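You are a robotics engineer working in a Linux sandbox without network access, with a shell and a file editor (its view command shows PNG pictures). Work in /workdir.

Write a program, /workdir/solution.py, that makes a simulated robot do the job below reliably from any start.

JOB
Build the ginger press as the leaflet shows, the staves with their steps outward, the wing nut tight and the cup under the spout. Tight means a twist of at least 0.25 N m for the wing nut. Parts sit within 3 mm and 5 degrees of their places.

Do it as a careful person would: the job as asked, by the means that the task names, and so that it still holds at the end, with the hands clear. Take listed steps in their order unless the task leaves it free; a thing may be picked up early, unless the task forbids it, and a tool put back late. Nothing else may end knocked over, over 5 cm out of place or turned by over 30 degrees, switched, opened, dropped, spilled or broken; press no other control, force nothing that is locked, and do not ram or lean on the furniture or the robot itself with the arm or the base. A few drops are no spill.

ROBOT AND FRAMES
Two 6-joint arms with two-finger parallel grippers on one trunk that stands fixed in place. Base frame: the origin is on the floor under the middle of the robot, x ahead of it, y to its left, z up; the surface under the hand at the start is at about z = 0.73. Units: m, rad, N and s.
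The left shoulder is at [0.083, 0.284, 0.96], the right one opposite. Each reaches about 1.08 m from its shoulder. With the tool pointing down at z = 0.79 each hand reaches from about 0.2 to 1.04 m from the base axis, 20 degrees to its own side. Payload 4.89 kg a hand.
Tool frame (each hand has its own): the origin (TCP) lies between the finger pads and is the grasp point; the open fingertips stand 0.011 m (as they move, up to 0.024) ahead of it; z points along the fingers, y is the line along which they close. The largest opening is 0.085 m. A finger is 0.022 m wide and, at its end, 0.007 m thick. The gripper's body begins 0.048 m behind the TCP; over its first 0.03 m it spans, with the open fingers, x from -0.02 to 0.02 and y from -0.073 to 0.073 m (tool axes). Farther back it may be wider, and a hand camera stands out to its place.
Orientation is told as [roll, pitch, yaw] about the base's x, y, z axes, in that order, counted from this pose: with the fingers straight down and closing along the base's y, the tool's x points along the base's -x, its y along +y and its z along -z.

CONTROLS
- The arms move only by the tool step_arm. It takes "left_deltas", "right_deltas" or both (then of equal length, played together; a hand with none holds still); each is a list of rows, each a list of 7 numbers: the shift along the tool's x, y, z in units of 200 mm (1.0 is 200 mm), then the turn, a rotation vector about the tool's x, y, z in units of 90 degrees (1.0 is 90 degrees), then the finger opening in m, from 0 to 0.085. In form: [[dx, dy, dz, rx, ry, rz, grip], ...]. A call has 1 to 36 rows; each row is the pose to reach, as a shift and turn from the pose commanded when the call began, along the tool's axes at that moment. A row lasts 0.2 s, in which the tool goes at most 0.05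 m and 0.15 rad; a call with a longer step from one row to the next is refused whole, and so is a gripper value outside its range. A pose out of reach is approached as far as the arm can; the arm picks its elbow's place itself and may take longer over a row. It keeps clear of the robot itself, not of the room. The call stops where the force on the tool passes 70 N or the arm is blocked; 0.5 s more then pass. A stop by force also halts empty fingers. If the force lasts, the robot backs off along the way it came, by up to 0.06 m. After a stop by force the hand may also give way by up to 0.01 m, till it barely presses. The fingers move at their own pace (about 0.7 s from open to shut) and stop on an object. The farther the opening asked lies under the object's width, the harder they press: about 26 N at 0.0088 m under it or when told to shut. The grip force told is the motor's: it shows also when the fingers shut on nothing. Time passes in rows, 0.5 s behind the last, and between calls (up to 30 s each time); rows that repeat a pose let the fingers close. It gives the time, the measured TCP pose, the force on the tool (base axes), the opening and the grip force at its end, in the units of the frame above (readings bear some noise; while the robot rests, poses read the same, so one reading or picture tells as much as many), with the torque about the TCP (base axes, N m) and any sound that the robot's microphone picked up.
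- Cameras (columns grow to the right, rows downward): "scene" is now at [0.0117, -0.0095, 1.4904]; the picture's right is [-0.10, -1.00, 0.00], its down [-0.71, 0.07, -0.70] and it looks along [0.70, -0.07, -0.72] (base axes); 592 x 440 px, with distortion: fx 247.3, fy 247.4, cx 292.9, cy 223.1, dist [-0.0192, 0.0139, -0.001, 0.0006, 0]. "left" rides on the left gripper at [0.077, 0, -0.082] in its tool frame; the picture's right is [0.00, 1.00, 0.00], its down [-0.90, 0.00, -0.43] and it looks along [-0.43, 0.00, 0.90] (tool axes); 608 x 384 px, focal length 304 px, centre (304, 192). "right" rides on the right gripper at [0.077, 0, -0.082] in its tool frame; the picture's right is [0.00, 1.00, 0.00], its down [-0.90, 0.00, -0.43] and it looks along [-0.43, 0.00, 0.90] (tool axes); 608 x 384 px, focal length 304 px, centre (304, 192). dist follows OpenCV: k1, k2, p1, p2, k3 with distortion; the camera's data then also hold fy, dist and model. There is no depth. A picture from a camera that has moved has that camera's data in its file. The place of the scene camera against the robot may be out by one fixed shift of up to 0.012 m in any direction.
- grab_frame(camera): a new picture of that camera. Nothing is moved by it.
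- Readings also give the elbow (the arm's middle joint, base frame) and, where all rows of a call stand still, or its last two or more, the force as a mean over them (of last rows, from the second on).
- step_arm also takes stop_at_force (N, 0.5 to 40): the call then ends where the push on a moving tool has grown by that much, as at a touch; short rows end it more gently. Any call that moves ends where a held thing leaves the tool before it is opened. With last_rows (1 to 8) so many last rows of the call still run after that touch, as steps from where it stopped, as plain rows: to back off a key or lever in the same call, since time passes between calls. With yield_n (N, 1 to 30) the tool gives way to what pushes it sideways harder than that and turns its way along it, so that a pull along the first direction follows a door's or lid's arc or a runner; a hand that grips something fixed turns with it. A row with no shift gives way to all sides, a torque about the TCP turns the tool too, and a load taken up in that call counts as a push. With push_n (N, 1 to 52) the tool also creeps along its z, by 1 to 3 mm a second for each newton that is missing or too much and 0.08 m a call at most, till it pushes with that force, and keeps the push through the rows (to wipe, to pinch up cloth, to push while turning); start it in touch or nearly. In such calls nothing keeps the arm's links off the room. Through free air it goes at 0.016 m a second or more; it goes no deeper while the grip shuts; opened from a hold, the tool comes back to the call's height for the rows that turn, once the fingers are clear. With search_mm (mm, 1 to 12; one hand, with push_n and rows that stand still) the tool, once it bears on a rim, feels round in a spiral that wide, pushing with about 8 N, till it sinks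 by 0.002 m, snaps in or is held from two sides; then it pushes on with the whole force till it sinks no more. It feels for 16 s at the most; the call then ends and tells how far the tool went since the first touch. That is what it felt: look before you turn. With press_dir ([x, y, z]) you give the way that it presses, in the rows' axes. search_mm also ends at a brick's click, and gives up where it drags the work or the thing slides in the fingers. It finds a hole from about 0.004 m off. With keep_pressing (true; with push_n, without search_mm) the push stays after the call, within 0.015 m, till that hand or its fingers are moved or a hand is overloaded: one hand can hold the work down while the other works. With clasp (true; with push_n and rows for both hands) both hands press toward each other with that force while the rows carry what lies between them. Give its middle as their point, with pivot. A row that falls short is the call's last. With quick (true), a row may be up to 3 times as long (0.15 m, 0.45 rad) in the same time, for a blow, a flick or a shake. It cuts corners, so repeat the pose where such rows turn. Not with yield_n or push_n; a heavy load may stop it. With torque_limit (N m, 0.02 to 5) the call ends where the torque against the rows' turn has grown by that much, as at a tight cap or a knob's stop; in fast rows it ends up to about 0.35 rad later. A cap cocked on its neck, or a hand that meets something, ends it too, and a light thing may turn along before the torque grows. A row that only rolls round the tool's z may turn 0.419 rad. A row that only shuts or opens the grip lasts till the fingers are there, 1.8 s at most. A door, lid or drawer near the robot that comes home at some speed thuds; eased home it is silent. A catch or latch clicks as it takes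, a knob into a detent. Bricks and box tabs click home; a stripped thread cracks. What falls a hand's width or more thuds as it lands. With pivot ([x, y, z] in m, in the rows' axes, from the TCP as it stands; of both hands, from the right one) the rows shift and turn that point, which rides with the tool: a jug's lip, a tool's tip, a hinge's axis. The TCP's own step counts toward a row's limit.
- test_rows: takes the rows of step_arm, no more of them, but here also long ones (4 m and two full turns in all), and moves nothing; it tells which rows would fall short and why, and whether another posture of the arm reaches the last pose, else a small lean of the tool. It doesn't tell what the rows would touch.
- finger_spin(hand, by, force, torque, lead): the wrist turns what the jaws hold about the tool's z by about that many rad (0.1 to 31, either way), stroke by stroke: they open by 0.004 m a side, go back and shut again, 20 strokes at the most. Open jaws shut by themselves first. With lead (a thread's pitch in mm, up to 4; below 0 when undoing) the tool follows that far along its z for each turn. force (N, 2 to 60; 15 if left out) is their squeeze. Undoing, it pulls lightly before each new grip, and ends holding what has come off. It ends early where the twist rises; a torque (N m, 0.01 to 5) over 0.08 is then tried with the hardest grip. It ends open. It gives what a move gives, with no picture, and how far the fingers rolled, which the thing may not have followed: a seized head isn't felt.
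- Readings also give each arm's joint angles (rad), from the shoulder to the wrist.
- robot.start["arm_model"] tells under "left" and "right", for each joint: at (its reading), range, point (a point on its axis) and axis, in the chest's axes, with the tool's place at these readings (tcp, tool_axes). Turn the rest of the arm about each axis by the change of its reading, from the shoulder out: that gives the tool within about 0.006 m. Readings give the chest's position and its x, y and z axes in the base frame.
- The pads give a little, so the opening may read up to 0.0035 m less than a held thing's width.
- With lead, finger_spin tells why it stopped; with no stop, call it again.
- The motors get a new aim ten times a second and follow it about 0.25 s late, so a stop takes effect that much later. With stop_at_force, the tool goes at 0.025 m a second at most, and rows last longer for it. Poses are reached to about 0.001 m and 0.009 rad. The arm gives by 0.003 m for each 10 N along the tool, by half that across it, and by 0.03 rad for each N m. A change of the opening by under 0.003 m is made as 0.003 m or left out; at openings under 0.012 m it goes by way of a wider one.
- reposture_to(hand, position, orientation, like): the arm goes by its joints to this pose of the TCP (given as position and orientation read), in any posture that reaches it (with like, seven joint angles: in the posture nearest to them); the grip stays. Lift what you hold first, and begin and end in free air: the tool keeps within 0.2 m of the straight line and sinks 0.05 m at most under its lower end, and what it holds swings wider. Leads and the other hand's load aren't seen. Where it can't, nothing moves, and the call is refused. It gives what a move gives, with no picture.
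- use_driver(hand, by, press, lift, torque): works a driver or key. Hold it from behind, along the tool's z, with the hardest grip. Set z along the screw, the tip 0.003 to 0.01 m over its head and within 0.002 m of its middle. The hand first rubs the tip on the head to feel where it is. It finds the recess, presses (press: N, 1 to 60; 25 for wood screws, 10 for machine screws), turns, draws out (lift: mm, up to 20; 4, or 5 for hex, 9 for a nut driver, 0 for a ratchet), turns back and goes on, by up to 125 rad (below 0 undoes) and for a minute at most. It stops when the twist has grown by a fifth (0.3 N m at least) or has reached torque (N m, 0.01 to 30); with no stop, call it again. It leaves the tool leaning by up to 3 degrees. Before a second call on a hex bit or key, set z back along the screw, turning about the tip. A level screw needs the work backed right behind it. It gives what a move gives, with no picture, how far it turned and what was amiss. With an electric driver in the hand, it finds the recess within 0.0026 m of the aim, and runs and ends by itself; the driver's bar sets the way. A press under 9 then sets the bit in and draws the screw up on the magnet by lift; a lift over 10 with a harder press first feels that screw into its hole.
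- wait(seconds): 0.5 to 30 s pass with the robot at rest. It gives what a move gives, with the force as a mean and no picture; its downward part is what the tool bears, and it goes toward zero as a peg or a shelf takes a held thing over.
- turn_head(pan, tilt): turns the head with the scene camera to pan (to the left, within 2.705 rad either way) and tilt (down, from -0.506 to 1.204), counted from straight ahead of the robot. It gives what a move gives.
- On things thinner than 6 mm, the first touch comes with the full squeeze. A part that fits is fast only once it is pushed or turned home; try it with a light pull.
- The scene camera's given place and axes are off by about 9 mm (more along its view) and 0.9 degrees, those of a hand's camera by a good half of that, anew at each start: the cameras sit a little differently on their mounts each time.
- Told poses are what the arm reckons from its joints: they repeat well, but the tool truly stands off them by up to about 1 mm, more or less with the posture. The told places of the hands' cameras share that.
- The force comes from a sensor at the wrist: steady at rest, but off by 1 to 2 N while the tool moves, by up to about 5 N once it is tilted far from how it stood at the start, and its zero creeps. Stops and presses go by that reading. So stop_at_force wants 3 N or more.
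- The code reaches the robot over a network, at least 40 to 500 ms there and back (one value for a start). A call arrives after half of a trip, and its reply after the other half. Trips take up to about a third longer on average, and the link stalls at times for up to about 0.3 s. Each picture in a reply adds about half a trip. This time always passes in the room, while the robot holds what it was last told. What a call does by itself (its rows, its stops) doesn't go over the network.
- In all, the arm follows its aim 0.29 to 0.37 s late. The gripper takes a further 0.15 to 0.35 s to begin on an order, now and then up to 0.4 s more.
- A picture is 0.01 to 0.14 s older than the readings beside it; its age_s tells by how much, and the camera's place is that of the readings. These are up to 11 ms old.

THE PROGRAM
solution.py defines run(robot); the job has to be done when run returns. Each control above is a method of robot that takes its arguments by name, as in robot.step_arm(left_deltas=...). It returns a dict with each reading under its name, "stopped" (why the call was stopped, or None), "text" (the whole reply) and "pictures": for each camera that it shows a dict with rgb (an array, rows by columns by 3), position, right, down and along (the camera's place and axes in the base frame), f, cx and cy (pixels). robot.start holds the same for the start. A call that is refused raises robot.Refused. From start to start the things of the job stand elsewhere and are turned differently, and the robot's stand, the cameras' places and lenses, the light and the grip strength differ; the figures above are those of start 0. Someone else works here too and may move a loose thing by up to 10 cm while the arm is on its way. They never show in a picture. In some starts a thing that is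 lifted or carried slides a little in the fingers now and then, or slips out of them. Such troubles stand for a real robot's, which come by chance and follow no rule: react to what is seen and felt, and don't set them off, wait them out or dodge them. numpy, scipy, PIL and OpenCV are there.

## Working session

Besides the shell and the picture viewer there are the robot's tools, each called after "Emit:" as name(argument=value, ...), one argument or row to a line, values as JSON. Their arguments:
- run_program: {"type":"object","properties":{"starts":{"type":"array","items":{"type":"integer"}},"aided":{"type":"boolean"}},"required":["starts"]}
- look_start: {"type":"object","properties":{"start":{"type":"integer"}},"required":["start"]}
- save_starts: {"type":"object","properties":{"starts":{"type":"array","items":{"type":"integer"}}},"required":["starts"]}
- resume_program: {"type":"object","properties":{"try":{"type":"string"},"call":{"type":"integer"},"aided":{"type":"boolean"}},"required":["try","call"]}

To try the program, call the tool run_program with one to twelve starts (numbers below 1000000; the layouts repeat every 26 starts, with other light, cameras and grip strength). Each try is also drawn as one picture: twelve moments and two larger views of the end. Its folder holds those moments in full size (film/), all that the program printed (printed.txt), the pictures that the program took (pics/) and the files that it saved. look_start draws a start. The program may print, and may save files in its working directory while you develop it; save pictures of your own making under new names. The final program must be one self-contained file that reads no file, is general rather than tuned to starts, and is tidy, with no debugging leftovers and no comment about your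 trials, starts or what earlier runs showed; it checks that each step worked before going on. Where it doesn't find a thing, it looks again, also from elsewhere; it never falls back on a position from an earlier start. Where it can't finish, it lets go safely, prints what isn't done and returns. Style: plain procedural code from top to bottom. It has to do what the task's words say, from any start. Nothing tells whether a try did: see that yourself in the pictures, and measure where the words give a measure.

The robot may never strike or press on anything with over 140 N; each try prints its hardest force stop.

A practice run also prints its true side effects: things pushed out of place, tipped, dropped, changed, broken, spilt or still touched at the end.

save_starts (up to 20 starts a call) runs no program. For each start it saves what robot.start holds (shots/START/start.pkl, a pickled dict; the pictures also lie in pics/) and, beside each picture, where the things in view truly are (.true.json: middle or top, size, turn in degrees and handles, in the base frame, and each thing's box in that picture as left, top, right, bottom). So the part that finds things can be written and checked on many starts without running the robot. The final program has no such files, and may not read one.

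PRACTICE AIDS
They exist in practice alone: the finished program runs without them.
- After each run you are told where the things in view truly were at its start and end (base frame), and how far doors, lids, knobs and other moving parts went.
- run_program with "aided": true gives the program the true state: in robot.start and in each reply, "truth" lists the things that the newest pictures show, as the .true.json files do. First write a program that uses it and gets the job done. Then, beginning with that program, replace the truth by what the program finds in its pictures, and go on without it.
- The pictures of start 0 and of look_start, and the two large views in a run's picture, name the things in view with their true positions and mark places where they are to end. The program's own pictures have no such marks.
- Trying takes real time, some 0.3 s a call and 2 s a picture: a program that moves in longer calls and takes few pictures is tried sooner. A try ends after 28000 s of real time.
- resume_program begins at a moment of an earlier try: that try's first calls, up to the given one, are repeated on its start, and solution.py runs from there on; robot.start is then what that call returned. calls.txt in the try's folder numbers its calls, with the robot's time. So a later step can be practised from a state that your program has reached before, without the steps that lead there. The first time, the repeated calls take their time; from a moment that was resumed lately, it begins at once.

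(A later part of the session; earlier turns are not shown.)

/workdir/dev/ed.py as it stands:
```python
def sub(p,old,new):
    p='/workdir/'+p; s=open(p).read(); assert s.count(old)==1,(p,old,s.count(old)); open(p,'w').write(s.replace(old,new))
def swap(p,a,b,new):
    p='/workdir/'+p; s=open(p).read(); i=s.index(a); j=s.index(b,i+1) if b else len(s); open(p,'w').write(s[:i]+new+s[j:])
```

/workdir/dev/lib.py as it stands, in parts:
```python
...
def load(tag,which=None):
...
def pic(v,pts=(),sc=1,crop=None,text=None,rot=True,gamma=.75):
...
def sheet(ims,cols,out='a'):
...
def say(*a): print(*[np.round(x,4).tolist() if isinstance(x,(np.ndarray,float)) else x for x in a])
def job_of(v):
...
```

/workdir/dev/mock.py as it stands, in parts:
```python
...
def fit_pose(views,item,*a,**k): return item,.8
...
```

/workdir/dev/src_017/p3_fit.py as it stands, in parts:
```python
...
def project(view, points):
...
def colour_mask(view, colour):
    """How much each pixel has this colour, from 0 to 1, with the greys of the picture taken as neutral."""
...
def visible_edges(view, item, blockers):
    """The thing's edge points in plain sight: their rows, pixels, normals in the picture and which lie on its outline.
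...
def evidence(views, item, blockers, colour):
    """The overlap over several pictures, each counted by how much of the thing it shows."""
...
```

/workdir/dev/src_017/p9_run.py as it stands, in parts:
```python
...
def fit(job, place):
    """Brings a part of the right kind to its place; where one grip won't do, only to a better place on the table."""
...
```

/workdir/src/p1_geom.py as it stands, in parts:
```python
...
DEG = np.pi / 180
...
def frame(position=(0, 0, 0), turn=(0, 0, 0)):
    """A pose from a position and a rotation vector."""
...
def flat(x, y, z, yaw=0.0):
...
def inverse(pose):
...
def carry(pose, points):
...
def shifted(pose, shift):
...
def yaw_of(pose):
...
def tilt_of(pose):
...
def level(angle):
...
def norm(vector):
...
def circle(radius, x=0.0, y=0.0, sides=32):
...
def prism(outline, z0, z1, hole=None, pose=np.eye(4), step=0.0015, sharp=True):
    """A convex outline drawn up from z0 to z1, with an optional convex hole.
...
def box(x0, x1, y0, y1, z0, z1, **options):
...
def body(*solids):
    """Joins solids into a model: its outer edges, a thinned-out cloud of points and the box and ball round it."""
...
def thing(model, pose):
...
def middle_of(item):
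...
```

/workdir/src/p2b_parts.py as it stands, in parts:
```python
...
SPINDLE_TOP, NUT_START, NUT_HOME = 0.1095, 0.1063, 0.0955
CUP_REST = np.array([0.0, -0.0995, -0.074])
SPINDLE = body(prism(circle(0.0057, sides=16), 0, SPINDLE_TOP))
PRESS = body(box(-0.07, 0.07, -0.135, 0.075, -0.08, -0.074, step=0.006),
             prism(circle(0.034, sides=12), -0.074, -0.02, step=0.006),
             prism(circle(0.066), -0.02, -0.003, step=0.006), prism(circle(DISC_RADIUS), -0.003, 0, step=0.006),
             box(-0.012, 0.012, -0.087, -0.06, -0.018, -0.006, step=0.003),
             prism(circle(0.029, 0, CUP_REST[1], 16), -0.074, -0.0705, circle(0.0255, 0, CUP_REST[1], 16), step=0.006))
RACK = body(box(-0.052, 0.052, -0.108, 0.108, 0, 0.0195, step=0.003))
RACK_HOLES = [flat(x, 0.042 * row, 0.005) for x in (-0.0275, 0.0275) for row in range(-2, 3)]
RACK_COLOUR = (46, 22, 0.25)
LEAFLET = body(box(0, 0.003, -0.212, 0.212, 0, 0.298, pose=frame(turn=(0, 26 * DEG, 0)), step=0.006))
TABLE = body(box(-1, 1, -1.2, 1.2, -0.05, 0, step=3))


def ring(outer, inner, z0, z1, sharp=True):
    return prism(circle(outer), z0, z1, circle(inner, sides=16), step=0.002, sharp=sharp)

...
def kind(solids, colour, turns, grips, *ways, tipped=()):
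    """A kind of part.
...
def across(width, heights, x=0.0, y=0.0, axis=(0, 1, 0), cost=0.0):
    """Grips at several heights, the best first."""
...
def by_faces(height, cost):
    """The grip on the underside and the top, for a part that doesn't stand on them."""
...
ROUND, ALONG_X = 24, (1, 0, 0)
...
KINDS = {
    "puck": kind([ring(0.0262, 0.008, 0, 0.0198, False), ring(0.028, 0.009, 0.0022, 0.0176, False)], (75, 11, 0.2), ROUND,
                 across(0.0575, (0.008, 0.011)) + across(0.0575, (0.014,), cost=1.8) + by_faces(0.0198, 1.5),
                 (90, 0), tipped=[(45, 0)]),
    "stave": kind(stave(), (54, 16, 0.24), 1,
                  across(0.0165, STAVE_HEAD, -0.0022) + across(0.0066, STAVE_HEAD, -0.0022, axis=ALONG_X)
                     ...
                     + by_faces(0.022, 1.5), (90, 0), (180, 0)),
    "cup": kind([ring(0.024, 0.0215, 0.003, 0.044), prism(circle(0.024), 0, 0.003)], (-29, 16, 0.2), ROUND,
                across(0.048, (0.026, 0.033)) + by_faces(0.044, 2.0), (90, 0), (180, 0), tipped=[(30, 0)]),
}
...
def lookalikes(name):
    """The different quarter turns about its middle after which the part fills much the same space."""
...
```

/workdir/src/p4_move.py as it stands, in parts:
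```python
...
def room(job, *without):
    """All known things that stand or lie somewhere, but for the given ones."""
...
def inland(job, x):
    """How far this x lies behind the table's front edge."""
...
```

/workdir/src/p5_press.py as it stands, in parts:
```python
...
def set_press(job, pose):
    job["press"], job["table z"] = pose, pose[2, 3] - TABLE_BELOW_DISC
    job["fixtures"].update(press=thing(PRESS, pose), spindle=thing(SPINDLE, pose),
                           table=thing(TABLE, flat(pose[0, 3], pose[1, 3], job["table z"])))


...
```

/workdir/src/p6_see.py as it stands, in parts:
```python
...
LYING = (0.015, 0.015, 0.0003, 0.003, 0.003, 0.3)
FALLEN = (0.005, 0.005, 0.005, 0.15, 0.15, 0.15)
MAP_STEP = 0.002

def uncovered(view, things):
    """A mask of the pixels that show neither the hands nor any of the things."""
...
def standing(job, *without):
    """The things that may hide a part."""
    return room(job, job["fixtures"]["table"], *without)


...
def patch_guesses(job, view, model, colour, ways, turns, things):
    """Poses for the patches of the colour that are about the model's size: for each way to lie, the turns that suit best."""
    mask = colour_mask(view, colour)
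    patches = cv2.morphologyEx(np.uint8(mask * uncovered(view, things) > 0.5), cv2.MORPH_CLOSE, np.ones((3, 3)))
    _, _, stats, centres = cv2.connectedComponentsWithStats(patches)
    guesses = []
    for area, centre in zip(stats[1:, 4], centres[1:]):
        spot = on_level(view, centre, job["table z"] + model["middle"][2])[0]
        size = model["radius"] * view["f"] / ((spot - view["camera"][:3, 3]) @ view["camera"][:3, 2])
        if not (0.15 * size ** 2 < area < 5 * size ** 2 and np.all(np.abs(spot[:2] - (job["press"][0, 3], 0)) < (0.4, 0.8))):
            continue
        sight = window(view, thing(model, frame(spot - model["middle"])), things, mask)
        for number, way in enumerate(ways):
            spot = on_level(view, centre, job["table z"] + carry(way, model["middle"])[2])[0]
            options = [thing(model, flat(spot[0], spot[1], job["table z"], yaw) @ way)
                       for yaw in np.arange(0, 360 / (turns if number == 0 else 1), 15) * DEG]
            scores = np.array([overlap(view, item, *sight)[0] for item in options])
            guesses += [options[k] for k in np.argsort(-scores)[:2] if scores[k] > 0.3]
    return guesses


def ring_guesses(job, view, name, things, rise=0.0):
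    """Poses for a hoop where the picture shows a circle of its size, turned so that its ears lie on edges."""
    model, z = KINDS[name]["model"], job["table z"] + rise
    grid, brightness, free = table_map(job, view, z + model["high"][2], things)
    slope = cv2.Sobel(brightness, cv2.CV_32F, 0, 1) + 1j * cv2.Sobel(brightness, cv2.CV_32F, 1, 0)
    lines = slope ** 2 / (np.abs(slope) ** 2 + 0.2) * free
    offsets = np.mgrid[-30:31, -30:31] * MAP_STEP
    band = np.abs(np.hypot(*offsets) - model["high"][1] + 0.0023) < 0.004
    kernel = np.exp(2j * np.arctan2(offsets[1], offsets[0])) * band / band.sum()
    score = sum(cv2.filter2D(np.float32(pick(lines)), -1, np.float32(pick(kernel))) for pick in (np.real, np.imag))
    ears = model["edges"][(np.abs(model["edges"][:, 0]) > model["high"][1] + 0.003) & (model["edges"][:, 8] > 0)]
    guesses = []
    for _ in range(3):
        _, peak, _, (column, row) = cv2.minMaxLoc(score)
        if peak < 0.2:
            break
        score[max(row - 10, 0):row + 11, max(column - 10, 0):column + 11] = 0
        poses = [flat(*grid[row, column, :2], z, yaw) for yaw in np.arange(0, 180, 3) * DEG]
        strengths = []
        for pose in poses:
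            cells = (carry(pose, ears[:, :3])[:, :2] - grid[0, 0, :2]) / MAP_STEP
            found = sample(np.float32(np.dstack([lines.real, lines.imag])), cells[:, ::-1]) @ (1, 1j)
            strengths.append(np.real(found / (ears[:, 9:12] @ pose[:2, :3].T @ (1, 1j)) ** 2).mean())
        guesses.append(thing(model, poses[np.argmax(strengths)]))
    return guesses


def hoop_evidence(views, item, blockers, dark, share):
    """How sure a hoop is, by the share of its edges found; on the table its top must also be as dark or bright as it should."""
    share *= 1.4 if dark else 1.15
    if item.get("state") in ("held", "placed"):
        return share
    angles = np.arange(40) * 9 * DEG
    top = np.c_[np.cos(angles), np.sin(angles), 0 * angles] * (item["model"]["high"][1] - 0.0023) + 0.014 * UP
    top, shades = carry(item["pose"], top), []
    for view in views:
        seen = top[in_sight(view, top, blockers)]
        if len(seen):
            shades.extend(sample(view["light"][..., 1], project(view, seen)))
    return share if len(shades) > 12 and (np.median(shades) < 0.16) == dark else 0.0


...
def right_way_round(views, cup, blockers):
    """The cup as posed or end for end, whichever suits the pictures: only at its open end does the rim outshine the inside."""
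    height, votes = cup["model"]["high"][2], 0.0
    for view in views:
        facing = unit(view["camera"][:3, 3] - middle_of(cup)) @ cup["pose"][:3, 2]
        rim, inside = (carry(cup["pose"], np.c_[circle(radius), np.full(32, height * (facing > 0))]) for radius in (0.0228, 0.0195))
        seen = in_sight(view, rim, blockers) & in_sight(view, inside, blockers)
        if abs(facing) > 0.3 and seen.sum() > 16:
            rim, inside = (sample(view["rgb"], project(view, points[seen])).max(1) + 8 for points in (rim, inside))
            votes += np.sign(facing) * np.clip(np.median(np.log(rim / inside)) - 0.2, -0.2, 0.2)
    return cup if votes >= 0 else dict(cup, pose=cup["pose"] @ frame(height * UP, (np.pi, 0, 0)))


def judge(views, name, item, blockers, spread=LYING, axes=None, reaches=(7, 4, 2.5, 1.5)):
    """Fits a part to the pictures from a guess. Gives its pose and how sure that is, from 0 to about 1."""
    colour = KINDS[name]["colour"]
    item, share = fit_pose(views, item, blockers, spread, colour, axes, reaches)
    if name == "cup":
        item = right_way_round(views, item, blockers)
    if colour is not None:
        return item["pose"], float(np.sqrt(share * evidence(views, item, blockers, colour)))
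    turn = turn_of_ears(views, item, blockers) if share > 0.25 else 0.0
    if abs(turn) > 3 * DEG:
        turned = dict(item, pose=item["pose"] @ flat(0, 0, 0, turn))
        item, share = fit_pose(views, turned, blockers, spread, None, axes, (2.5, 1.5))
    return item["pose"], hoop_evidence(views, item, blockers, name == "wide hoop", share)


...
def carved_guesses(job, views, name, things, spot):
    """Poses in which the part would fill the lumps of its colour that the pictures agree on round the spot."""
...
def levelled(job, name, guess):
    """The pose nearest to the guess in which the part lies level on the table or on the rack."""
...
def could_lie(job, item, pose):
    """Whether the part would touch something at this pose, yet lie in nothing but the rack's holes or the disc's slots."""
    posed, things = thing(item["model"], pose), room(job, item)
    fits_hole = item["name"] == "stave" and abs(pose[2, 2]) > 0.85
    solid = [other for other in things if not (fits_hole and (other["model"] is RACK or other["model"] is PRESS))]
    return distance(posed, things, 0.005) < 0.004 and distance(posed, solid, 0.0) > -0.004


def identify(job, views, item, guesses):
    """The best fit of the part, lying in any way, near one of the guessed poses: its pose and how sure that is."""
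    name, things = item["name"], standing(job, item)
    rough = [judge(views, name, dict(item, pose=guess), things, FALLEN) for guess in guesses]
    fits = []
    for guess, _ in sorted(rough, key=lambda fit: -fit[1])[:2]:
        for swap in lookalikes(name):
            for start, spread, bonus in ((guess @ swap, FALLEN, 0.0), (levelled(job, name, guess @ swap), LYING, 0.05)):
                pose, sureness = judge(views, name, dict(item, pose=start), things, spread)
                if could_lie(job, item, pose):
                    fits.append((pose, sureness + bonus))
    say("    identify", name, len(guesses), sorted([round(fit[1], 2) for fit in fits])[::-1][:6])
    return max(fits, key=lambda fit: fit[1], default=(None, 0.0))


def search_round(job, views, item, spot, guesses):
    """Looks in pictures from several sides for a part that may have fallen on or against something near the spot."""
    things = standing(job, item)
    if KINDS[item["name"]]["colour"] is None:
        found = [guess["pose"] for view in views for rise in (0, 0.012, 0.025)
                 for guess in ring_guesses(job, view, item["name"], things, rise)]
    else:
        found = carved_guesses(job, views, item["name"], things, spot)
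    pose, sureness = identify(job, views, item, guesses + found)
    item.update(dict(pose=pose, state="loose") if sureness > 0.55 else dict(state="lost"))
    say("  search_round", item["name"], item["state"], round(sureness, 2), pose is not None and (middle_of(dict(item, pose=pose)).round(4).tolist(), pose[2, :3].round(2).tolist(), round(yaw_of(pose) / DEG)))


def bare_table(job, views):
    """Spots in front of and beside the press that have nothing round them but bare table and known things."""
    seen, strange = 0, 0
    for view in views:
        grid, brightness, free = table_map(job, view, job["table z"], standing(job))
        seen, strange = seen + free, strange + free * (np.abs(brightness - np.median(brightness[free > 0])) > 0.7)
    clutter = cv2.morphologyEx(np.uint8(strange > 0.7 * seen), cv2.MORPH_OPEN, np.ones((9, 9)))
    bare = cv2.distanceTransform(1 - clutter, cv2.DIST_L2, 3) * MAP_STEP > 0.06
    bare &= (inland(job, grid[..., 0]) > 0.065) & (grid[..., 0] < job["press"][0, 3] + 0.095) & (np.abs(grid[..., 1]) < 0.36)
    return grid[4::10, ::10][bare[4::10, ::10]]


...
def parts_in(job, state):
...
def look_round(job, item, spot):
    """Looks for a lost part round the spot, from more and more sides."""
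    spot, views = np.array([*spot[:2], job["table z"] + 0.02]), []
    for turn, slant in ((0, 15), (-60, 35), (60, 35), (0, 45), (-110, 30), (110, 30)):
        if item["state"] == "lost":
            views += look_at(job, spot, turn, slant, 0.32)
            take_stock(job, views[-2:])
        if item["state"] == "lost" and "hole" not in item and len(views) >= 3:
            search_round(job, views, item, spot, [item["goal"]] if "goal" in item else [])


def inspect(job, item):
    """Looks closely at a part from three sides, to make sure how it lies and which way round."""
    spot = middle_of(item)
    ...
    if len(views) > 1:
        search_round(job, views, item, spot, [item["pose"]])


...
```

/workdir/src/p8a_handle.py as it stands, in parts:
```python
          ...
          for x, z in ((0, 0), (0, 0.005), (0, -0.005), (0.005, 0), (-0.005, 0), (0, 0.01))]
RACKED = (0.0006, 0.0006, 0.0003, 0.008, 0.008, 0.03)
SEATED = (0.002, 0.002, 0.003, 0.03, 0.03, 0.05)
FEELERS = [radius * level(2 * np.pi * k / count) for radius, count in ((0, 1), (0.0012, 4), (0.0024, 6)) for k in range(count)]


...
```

```bash
cd /workdir; cat > dev/t33.py <<'E'
exec(open('/workdir/dev/lib.py').read())
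V=load('020_start8',list(range(55,61))); job=job_of(V[0]); it=[p for p in job['parts'] if p['state']=='lost'][0]; spot=middle_of(it)
o=[p for p in job['parts'] if p.get('hole')==1][0]
o['pose']=judge(V,'stave',dict(o,pose=o['pose']@frame(turn=(9*DEG,0,0))),standing(job,o),(.002,.002,.001,.1,.1,.1),axes=frame(o['pose'][:3,3]))[0]
B=standing(job,it); R=job['fixtures']['rack']['pose']
g=R@RACK_HOLES[2]@frame(turn=(33*DEG,0,0)); g=shifted(g,np.array([.745,.354,.777])-carry(g,it['model']['middle']))
pose,s=judge(V,'stave',dict(it,pose=g),B,FALLEN); print(s,middle_of(dict(it,pose=pose)),tilt_of(pose)/DEG,fit_pose(V,dict(it,pose=pose),B,FALLEN)[1],evidence(V,dict(it,pose=pose),B,KINDS['stave']['colour']),could_lie(job,it,pose))
G=carved_guesses(job,V,'stave',B,spot); print([(carry(x,it['model']['middle']).round(3),x[:3,2].round(2)) for x in G])
ims=[];ms=[]
for v in V:
    c=project(v,middle_of(dict(it,pose=pose))[None])[0]
    ims.append(pic(v,[visible_edges(v,dict(it,pose=pose),B)[1]],sc=1.9,crop=(*c,160,160)))
    m=colour_mask(v,KINDS['stave']['colour']); ms.append(pic(dict(v,rgb=np.dstack([m*255]*3)),sc=1.9,crop=(*c,160,160)))
sheet(ims+ms,6)
E
python3 dev/t33.py
```

```text
0.8273937802375443 [0.74529363 0.3545556  0.7760868 ] 33.19581257906984 0.7477668161093523 0.913554155949102 False
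[(array([0.758, 0.354, 0.771]), array([ 0.53,  0.15, -0.84])), (array([0.764, 0.474, 0.757]), array([-0.99, -0.15,  0.06]))]
```

View /workdir/view/a.png

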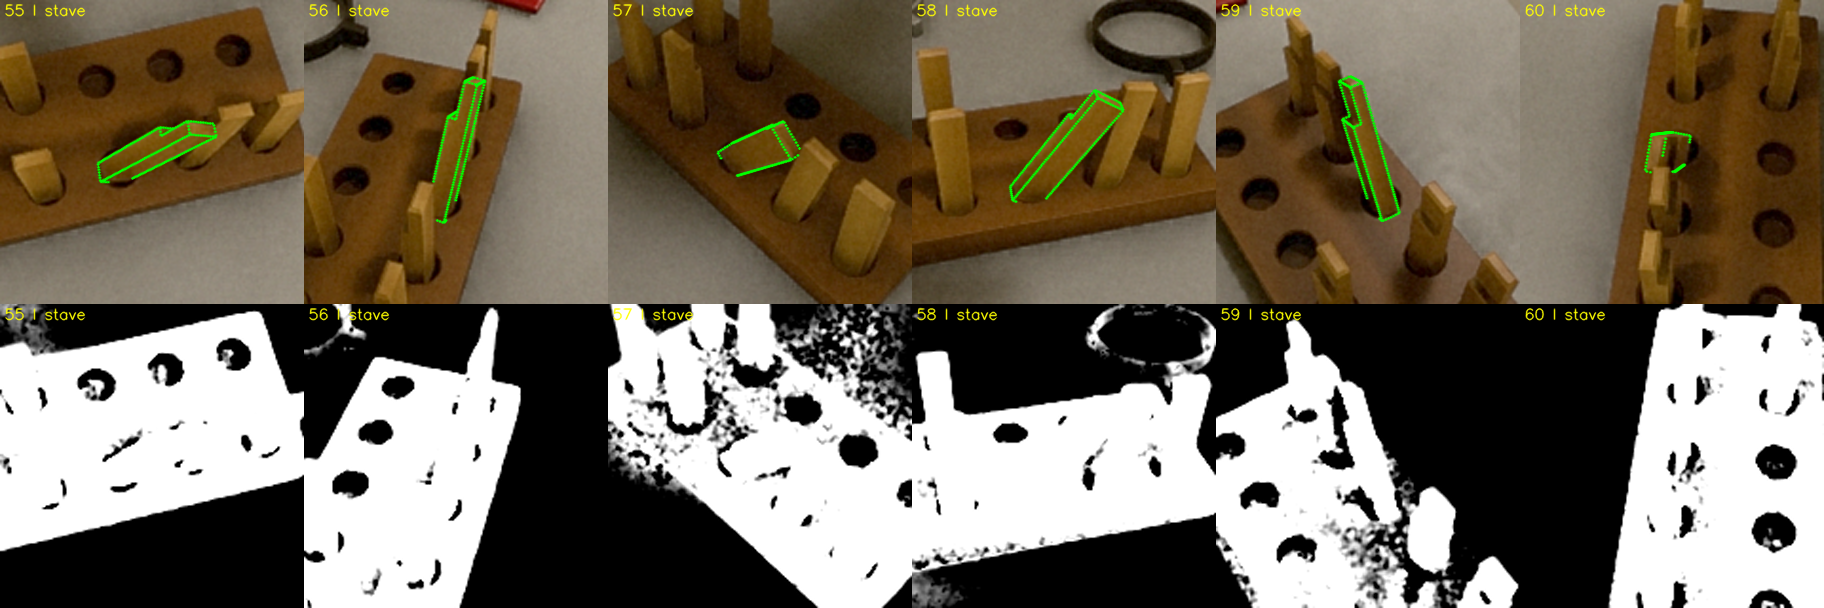

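```bash
cd /workdir; cat > dev/t34.py <<'E'
exec(open('/workdir/dev/lib.py').read())
V=load('020_start8',list(range(55,61))); c3=np.array([[.745,.354,.777]])
ims=[];ms=[];m2=[]
for v in V:
    c=project(v,c3)[0]
    r=cv2.GaussianBlur(v['rgb'],(0,0),1.0)+3
    a=np.log(r[...,1]/r[...,0]); b=np.log(r[...,1]); colour_mask(v,(0,1,1))
    ims.append(pic(dict(v,rgb=np.dstack([np.clip((a+.8)/.7*255,0,255)]*3)),sc=1.9,crop=(*c,160,160),gamma=1))
    ms.append(pic(dict(v,rgb=np.dstack([np.clip((v['hue']-25)/45*255,0,255)]*3)),sc=1.9,crop=(*c,160,160),gamma=1))
    m2.append(pic(v,sc=1.9,crop=(*c,160,160)))
sheet(ims+ms+m2,6)
E
python3 dev/t34.py
```

```text
(no output)
```

View /workdir/view/a.png

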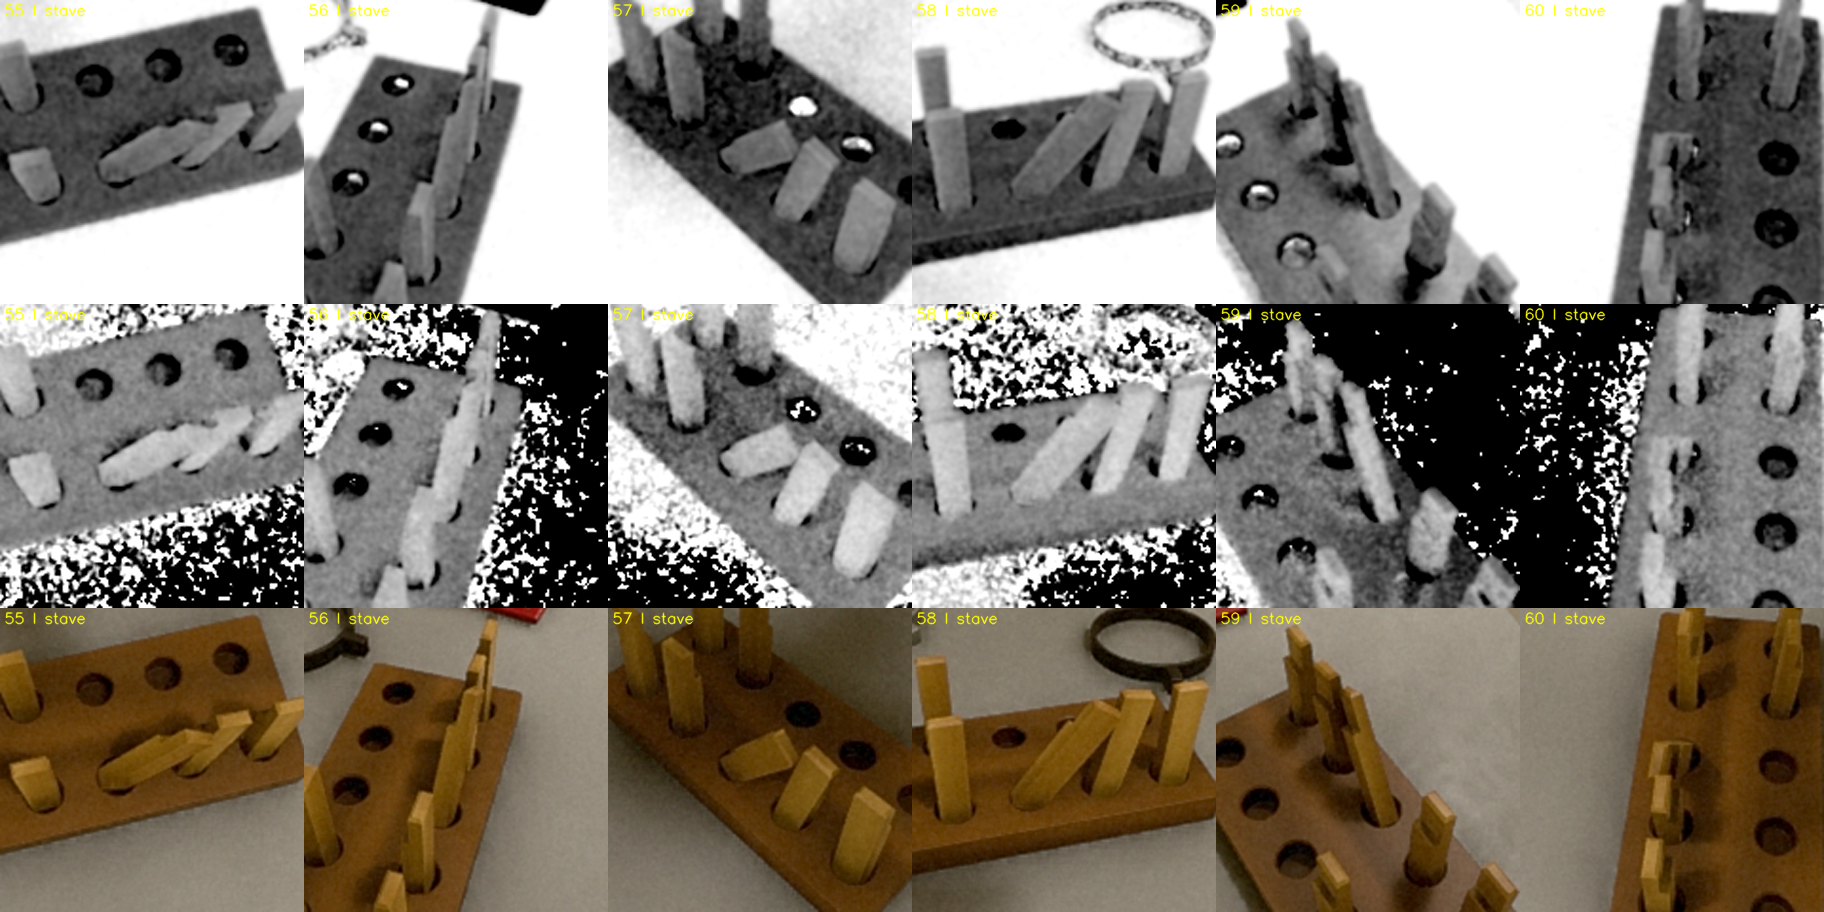

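```bash
cd /workdir
cp -r src /workdir/dev/src_020
python3 - <<'E'
exec(open('/workdir/dev/ed.py').read())
P='src/p2b_parts.py'
sub(P,"CUP_REST = np.array([0.0, -0.0995, -0.074])","CUP_REST = np.array([0.0, -0.0993, -0.072])")
sub(P,"box(-0.07, 0.07, -0.135, 0.075, -0.08, -0.074, step=0.006),\n             prism(circle(0.034, sides=12), -0.074, -0.02","box(-0.07, 0.07, -0.135, 0.075, -0.08, -0.072, step=0.006),\n             prism(circle(0.034, sides=12), -0.072, -0.02")
sub(P,"CUP_REST[1], 16), -0.074, -0.0705, circle","CUP_REST[1], 16), -0.072, -0.068, circle")
sub(P,"TABLE = body(box(-1, 1, -1.2, 1.2, -0.05, 0, step=3))\n","""TABLE = body(box(-1, 1, -1.2, 1.2, -0.05, 0, step=3))
# Parts are looked for this far to each side of the press; the arms keep off what stands beyond the table's ends.
HALF_TABLE = 0.63
BOUND = body(box(-1, 1, 0.8, 1.2, 0, 1.5, step=3))
""")
sub(P,'''kind([ring(0.024, 0.0215, 0.003, 0.044), prism(circle(0.024), 0, 0.003)], (-29, 16, 0.2), ROUND,
                across(0.048, (0.026, 0.033)) + by_faces(0.044, 2.0)''','''kind([ring(0.024, 0.0224, 0.0015, 0.0433, False), prism(circle(0.023), 0, 0.0015)], (-29, 16, 0.2), ROUND,
                across(0.048, (0.026, 0.033)) + by_faces(0.044, 2.0)''')
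P='src/p5_press.py'
sub(P,'''    job["fixtures"].update(press=thing(PRESS, pose), spindle=thing(SPINDLE, pose),
                           table=thing(TABLE, flat(pose[0, 3], pose[1, 3], job["table z"])))''','''    foot = flat(*pose[:2, 3], job["table z"])
    job["fixtures"].update(press=thing(PRESS, pose), spindle=thing(SPINDLE, pose), table=thing(TABLE, foot),
                           left_bound=thing(BOUND, foot), right_bound=thing(BOUND, foot @ flat(0, 0, 0, np.pi)))''')
P='src/p6_see.py'
sub(P,'''    return room(job, job["fixtures"]["table"], *without)
''','''    return [item for item in room(job, *without) if item["model"] is not TABLE and item["model"] is not BOUND]


def is_over_table(job, point):
    return 0 < inland(job, point[0]) < 0.65 and abs(point[1] - job["press"][1, 3]) < HALF_TABLE
''')
sub(P,'''and np.all(np.abs(spot[:2] - (job["press"][0, 3], 0)) < (0.4, 0.8))):''','''and is_over_table(job, spot)):''')
sub(P,'''        poses = [flat(*grid[row, column, :2], z, yaw) for yaw in np.arange(0, 180, 3) * DEG]
''','''        if not is_over_table(job, grid[row, column]):
            continue
        poses = [flat(*grid[row, column, :2], z, yaw) for yaw in np.arange(0, 180, 3) * DEG]
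''')
sub(P,"angles = np.arange(40) * 9 * DEG","angles = np.arange(120) * 3 * DEG")
sub(P,"if len(shades) > 12 and","if len(shades) > 8 and")
sub(P,'''    item, share = fit_pose(views, item, blockers, spread, colour, axes, reaches)
    if name == "cup":
        item = right_way_round(views, item, blockers)
''','''    guess, (item, share) = item["pose"], fit_pose(views, item, blockers, spread, colour, axes, reaches)
    if KINDS[name]["turns"] == ROUND:
        item = dict(item, pose=item["pose"] @ flat(0, 0, 0, -yaw_of(inverse(guess) @ item["pose"])))
    if name == "cup" and item.get("state") not in ("held", "placed"):
        item = right_way_round(views, item, blockers)
''')
sub(P,"for radius in (0.0228, 0.0195))","for radius in (0.0231, 0.0198))")
sub(P,'abs(pose[2, 2]) > 0.85','abs(pose[2, 2]) > 0.6')
swap(P,'def search_round(','def bare_table(','''def without_rack(job, view):
    """The view with the rack's own brown taken out of its colours, since it would pass for a stave's."""
    brown = colour_mask(view, RACK_COLOUR) > 0.5
    covered = uncovered(view, [job["fixtures"]["rack"]]) < 0.5 if "rack" in job["fixtures"] else False
    if np.sum(brown & covered) < 400:
        return view
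    yellower = view["hue"] - np.median(view["hue"][brown & covered])
    unlike = np.clip(np.maximum(yellower - 4, -20 - yellower) / 3, 0, 1)
    return dict(view, saturation=view["saturation"] * np.where(covered, unlike, 1))


def refit_neighbours(job, views, item, spot):
    """Corrects the poses of the racked staves round the spot that a falling part has pushed aslant."""
    for other in parts_in(job, "loose"):
        if other is item or "hole" not in other or norm((middle_of(other) - spot)[:2]) > 0.15:
            continue
        things = standing(job, other)
        fits = [judge(views, "stave", dict(other, pose=other["pose"] @ frame(turn=turn)), things, LEANING, other["pose"])
                for turn in [np.zeros(3)] + [8 * DEG * level(angle * DEG) for angle in range(0, 360, 45)]]
        upright = judge(views, "stave", other, things, RACKED, reaches=(2.5, 1.5))[1]
        pose, sureness = max(fits, key=lambda fit: fit[1])
        if sureness > max(upright + 0.1, 0.55) and tilt_of(pose) > 3 * DEG:
            say("    aslant", other["hole"], round(upright, 2), round(sureness, 2), round(tilt_of(pose) / DEG, 1))
            other["pose"] = pose
            del other["hole"]


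def search_round(job, views, item, spot, radius, guesses):
    """Looks in pictures from several sides for a part that may have fallen on or against something near the spot."""
    views = [without_rack(job, view) for view in views]
    refit_neighbours(job, views, item, spot)
    things = standing(job, item)
    if KINDS[item["name"]]["colour"] is None:
        found = [guess["pose"] for view in views for rise in (0, 0.012, 0.025)
                 for guess in ring_guesses(job, view, item["name"], things, rise)]
    else:
        found = carved_guesses(job, views, item["name"], things, spot)
    found = [pose for pose in guesses + found if norm((middle_of(dict(item, pose=pose)) - spot)[:2]) < radius]
    pose, sureness = identify(job, views, item, found)
    item.update(dict(pose=pose, state="loose") if sureness > 0.55 else dict(state="lost"))
    say("  search_round", item["name"], item["state"], round(sureness, 2), pose is not None and (middle_of(dict(item, pose=pose)).round(4).tolist(), pose[2, :3].round(2).tolist(), round(yaw_of(pose) / DEG)))


''')
sub(P,'''FALLEN = (0.005, 0.005, 0.005, 0.15, 0.15, 0.15)
''','''RACKED = (0.0006, 0.0006, 0.0003, 0.008, 0.008, 0.03)
LEANING = (0.002, 0.002, 0.001, 0.1, 0.1, 0.1)
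FALLEN = (0.005, 0.005, 0.005, 0.15, 0.15, 0.15)
''')
sub('src/p8a_handle.py','RACKED = (0.0006, 0.0006, 0.0003, 0.008, 0.008, 0.03)\n','')
sub(P,'search_round(job, views, item, spot, [item["goal"]]','search_round(job, views, item, spot, 0.22, [item["goal"]]')
sub(P,'search_round(job, views, item, spot, [item["pose"]])','search_round(job, views, item, spot, 0.05, [item["pose"]])')
E
cat > dev/t32.py <<'E'
exec(open('/workdir/dev/lib.py').read())
V=load('020_start8',list(range(55,61)))
for n in (3,4,5,6):
  W=V[:n]; job=job_of(V[0]); it=[p for p in job['parts'] if p['state']=='lost'][0]; spot=middle_of(it); t=time.time()
  search_round(job,W,it,spot,.22,[]); print(n,time.time()-t)
E
python3 dev/t32.py
```

```text
    identify stave 0 []
  search_round stave lost 0.0 False
3 6.409045696258545
    aslant 1 0.3 0.55 10.9
    identify stave 0 []
  search_round stave lost 0.0 False
4 8.250670671463013
    identify stave 0 []
  search_round stave lost 0.0 False
5 10.249409914016724
    identify stave 0 []
  search_round stave lost 0.0 False
6 11.980277299880981
```

```bash
cd /workdir; cat > dev/t34.py <<'E'
exec(open('/workdir/dev/lib.py').read())
V=load('020_start8',list(range(55,61))); c3=np.array([[.745,.354,.777]]); job=job_of(V[0])
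ims=[];ms=[]
for v in V:
    c=project(v,c3)[0]; w=without_rack(job,v)
    brown = colour_mask(v, RACK_COLOUR) > 0.5; cov=uncovered(v,[job['fixtures']['rack']])<.5
    print(np.percentile(v['hue'][brown&cov],[5,25,50,75,95]).round(1),(brown&cov).sum())
    m=colour_mask(w,KINDS['stave']['colour']); ms.append(pic(dict(v,rgb=np.dstack([m*255]*3))))
sheet(ms,3)
E
python3 dev/t34.py
```

```text
[42.6 47.9 53.7 59.8 65.4] 35129
[42.2 48.1 54.6 60.  65.7] 35820
[37.4 45.8 50.9 58.3 64.1] 32079
[40.8 48.6 55.4 60.6 65.4] 33395
[34.2 43.4 49.7 57.8 65.1] 35565
[40.5 47.3 51.4 59.1 65.8] 37366
```

View /workdir/view/a.png

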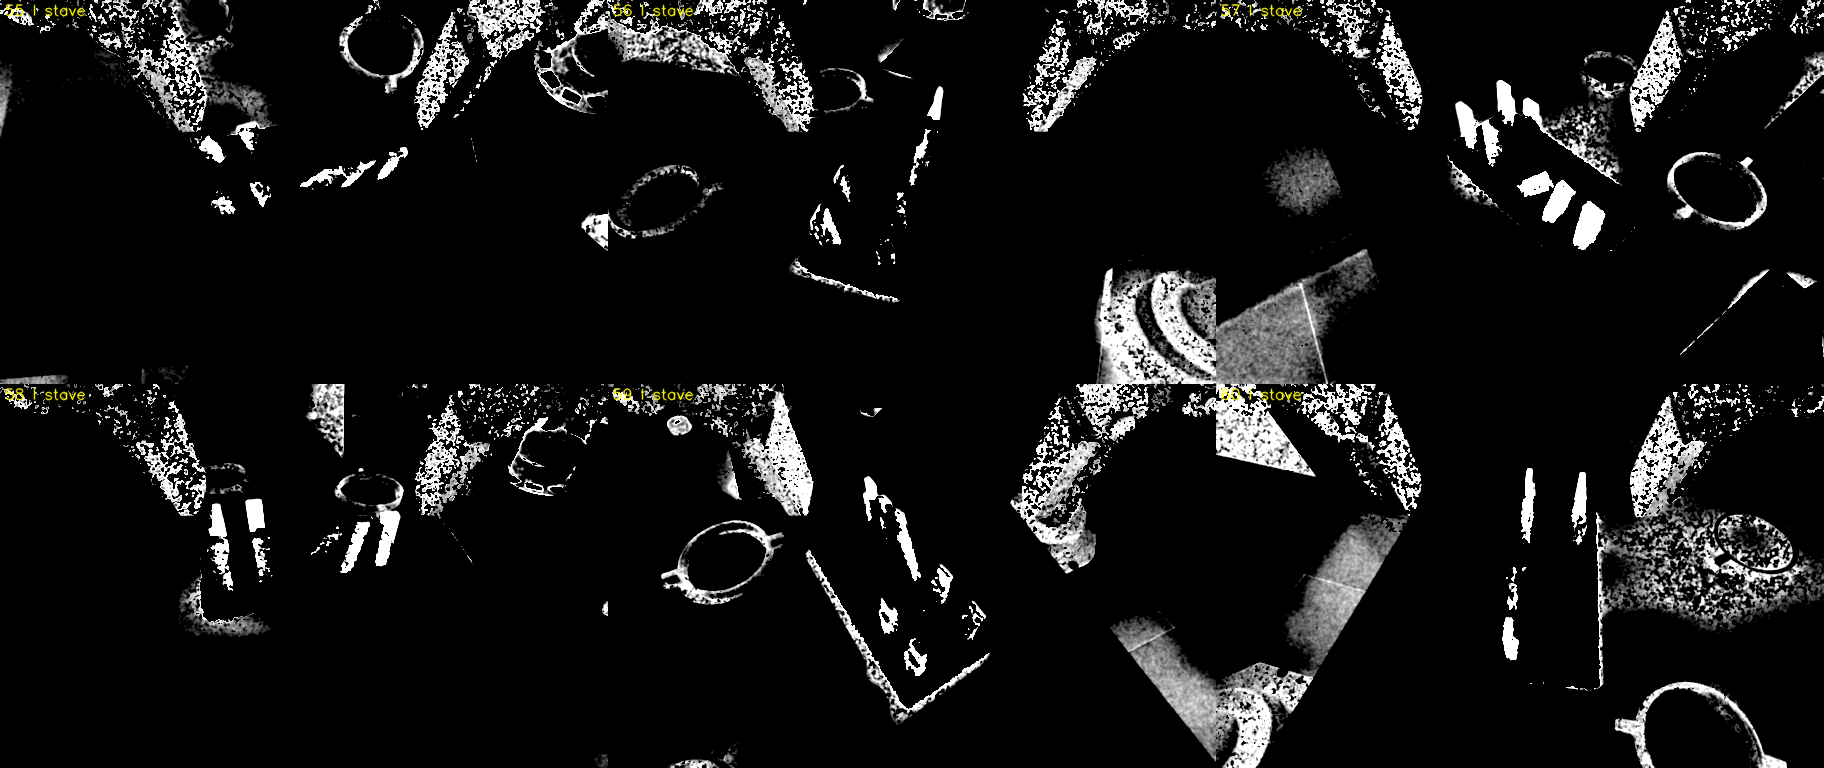

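```bash
cd /workdir; python3 - <<'E'
exec(open('/workdir/dev/ed.py').read())
P='src/p6_see.py'
sub(P,'''    covered = uncovered(view, [job["fixtures"]["rack"]]) < 0.5 if "rack" in job["fixtures"] else False
''','''    covered = uncovered(view, []) - uncovered(view, [item for item in room(job) if item["model"] is RACK]) > 0.5
''')
E
python3 dev/t32.py
```

```text
    aslant 1 0.44 0.7 10.8
    identify stave 1 [0.56, 0.55, 0.53, 0.52, 0.52, 0.52]
  search_round stave loose 0.56 ([0.7447, 0.3546, 0.7768], [-0.51, -0.21, -0.83], -62)
3 7.996691942214966
    aslant 1 0.41 0.71 10.8
    identify stave 1 [0.58, 0.58, 0.57, 0.53, 0.51, 0.49]
  search_round stave loose 0.58 ([0.7447, 0.3551, 0.7756], [-0.52, -0.17, -0.84], -65)
4 10.472392559051514
    aslant 1 0.4 0.67 10.9
    identify stave 1 [0.78, 0.67, 0.63, 0.57, 0.53, 0.48]
  search_round stave loose 0.78 ([0.7452, 0.3546, 0.7763], [-0.0, 0.55, 0.84], 4)
5 12.566081047058105
    aslant 1 0.38 0.64 10.9
    identify stave 1 [0.78, 0.68, 0.63, 0.55, 0.47, 0.47]
  search_round stave loose 0.78 ([0.7453, 0.3545, 0.7761], [-0.0, 0.55, 0.84], 4)
6 15.494956731796265
```

```bash
cd /workdir; python3 - <<'E'
exec(open('/workdir/dev/ed.py').read())
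P='src/p6_see.py'
swap(P,'def identify(','def without_rack(','''def jiggled(job, model, pose):
    """The pose shifted and turned by chance, so that the model's corners move by a few millimetres."""
    half, middle = (model["high"] - model["low"]) / 2, frame(model["middle"])
    turn = job["dice"].normal(0, 0.005 / np.sqrt(half @ half - half ** 2))
    return pose @ middle @ frame(job["dice"].normal(0, 0.0015, 3), turn) @ inverse(middle)


def identify(job, views, item, guesses):
    """The best fit of the part, lying in any way, near one of the guessed poses: its pose and how sure that is."""
    name, things, best = item["name"], standing(job, item), (None, 0.0)
    for _ in range(3):
        rough = [judge(views, name, dict(item, pose=guess), things, FALLEN) for guess in guesses]
        for (guess, _), swap in product(sorted(rough, key=lambda fit: -fit[1])[:2], lookalikes(name)):
            for start, spread, bonus in ((guess @ swap, FALLEN, 0.0), (levelled(job, name, guess @ swap), LYING, 0.05)):
                pose, sureness = judge(views, name, dict(item, pose=start), things, spread)
                if sureness + bonus > best[1] and could_lie(job, item, pose):
                    best = (pose, sureness + bonus)
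        say("    identify", name, len(guesses), round(best[1], 2))
        if not 0.35 < best[1] < 0.72:
            break
        guesses = [jiggled(job, item["model"], best[0]) for _ in range(16)]
    return best


''')
E
python3 dev/t32.py
```

```text
    aslant 1 0.44 0.7 10.8
    identify stave 1 0.56
    identify stave 16 0.74
  search_round stave loose 0.74 ([0.7452, 0.3544, 0.7769], [0.0, 0.55, 0.84], 3)
3 12.357619285583496
    aslant 1 0.41 0.71 10.8
    identify stave 1 0.58
    identify stave 16 0.77
  search_round stave loose 0.77 ([0.7453, 0.3545, 0.7764], [-0.0, 0.55, 0.84], 3)
4 15.923536539077759
    aslant 1 0.4 0.67 10.9
    identify stave 1 0.78
  search_round stave loose 0.78 ([0.7452, 0.3546, 0.7763], [-0.0, 0.55, 0.84], 4)
5 12.962241649627686
    aslant 1 0.38 0.64 10.9
    identify stave 1 0.78
  search_round stave loose 0.78 ([0.7453, 0.3545, 0.7761], [-0.0, 0.55, 0.84], 4)
6 15.36630916595459
```

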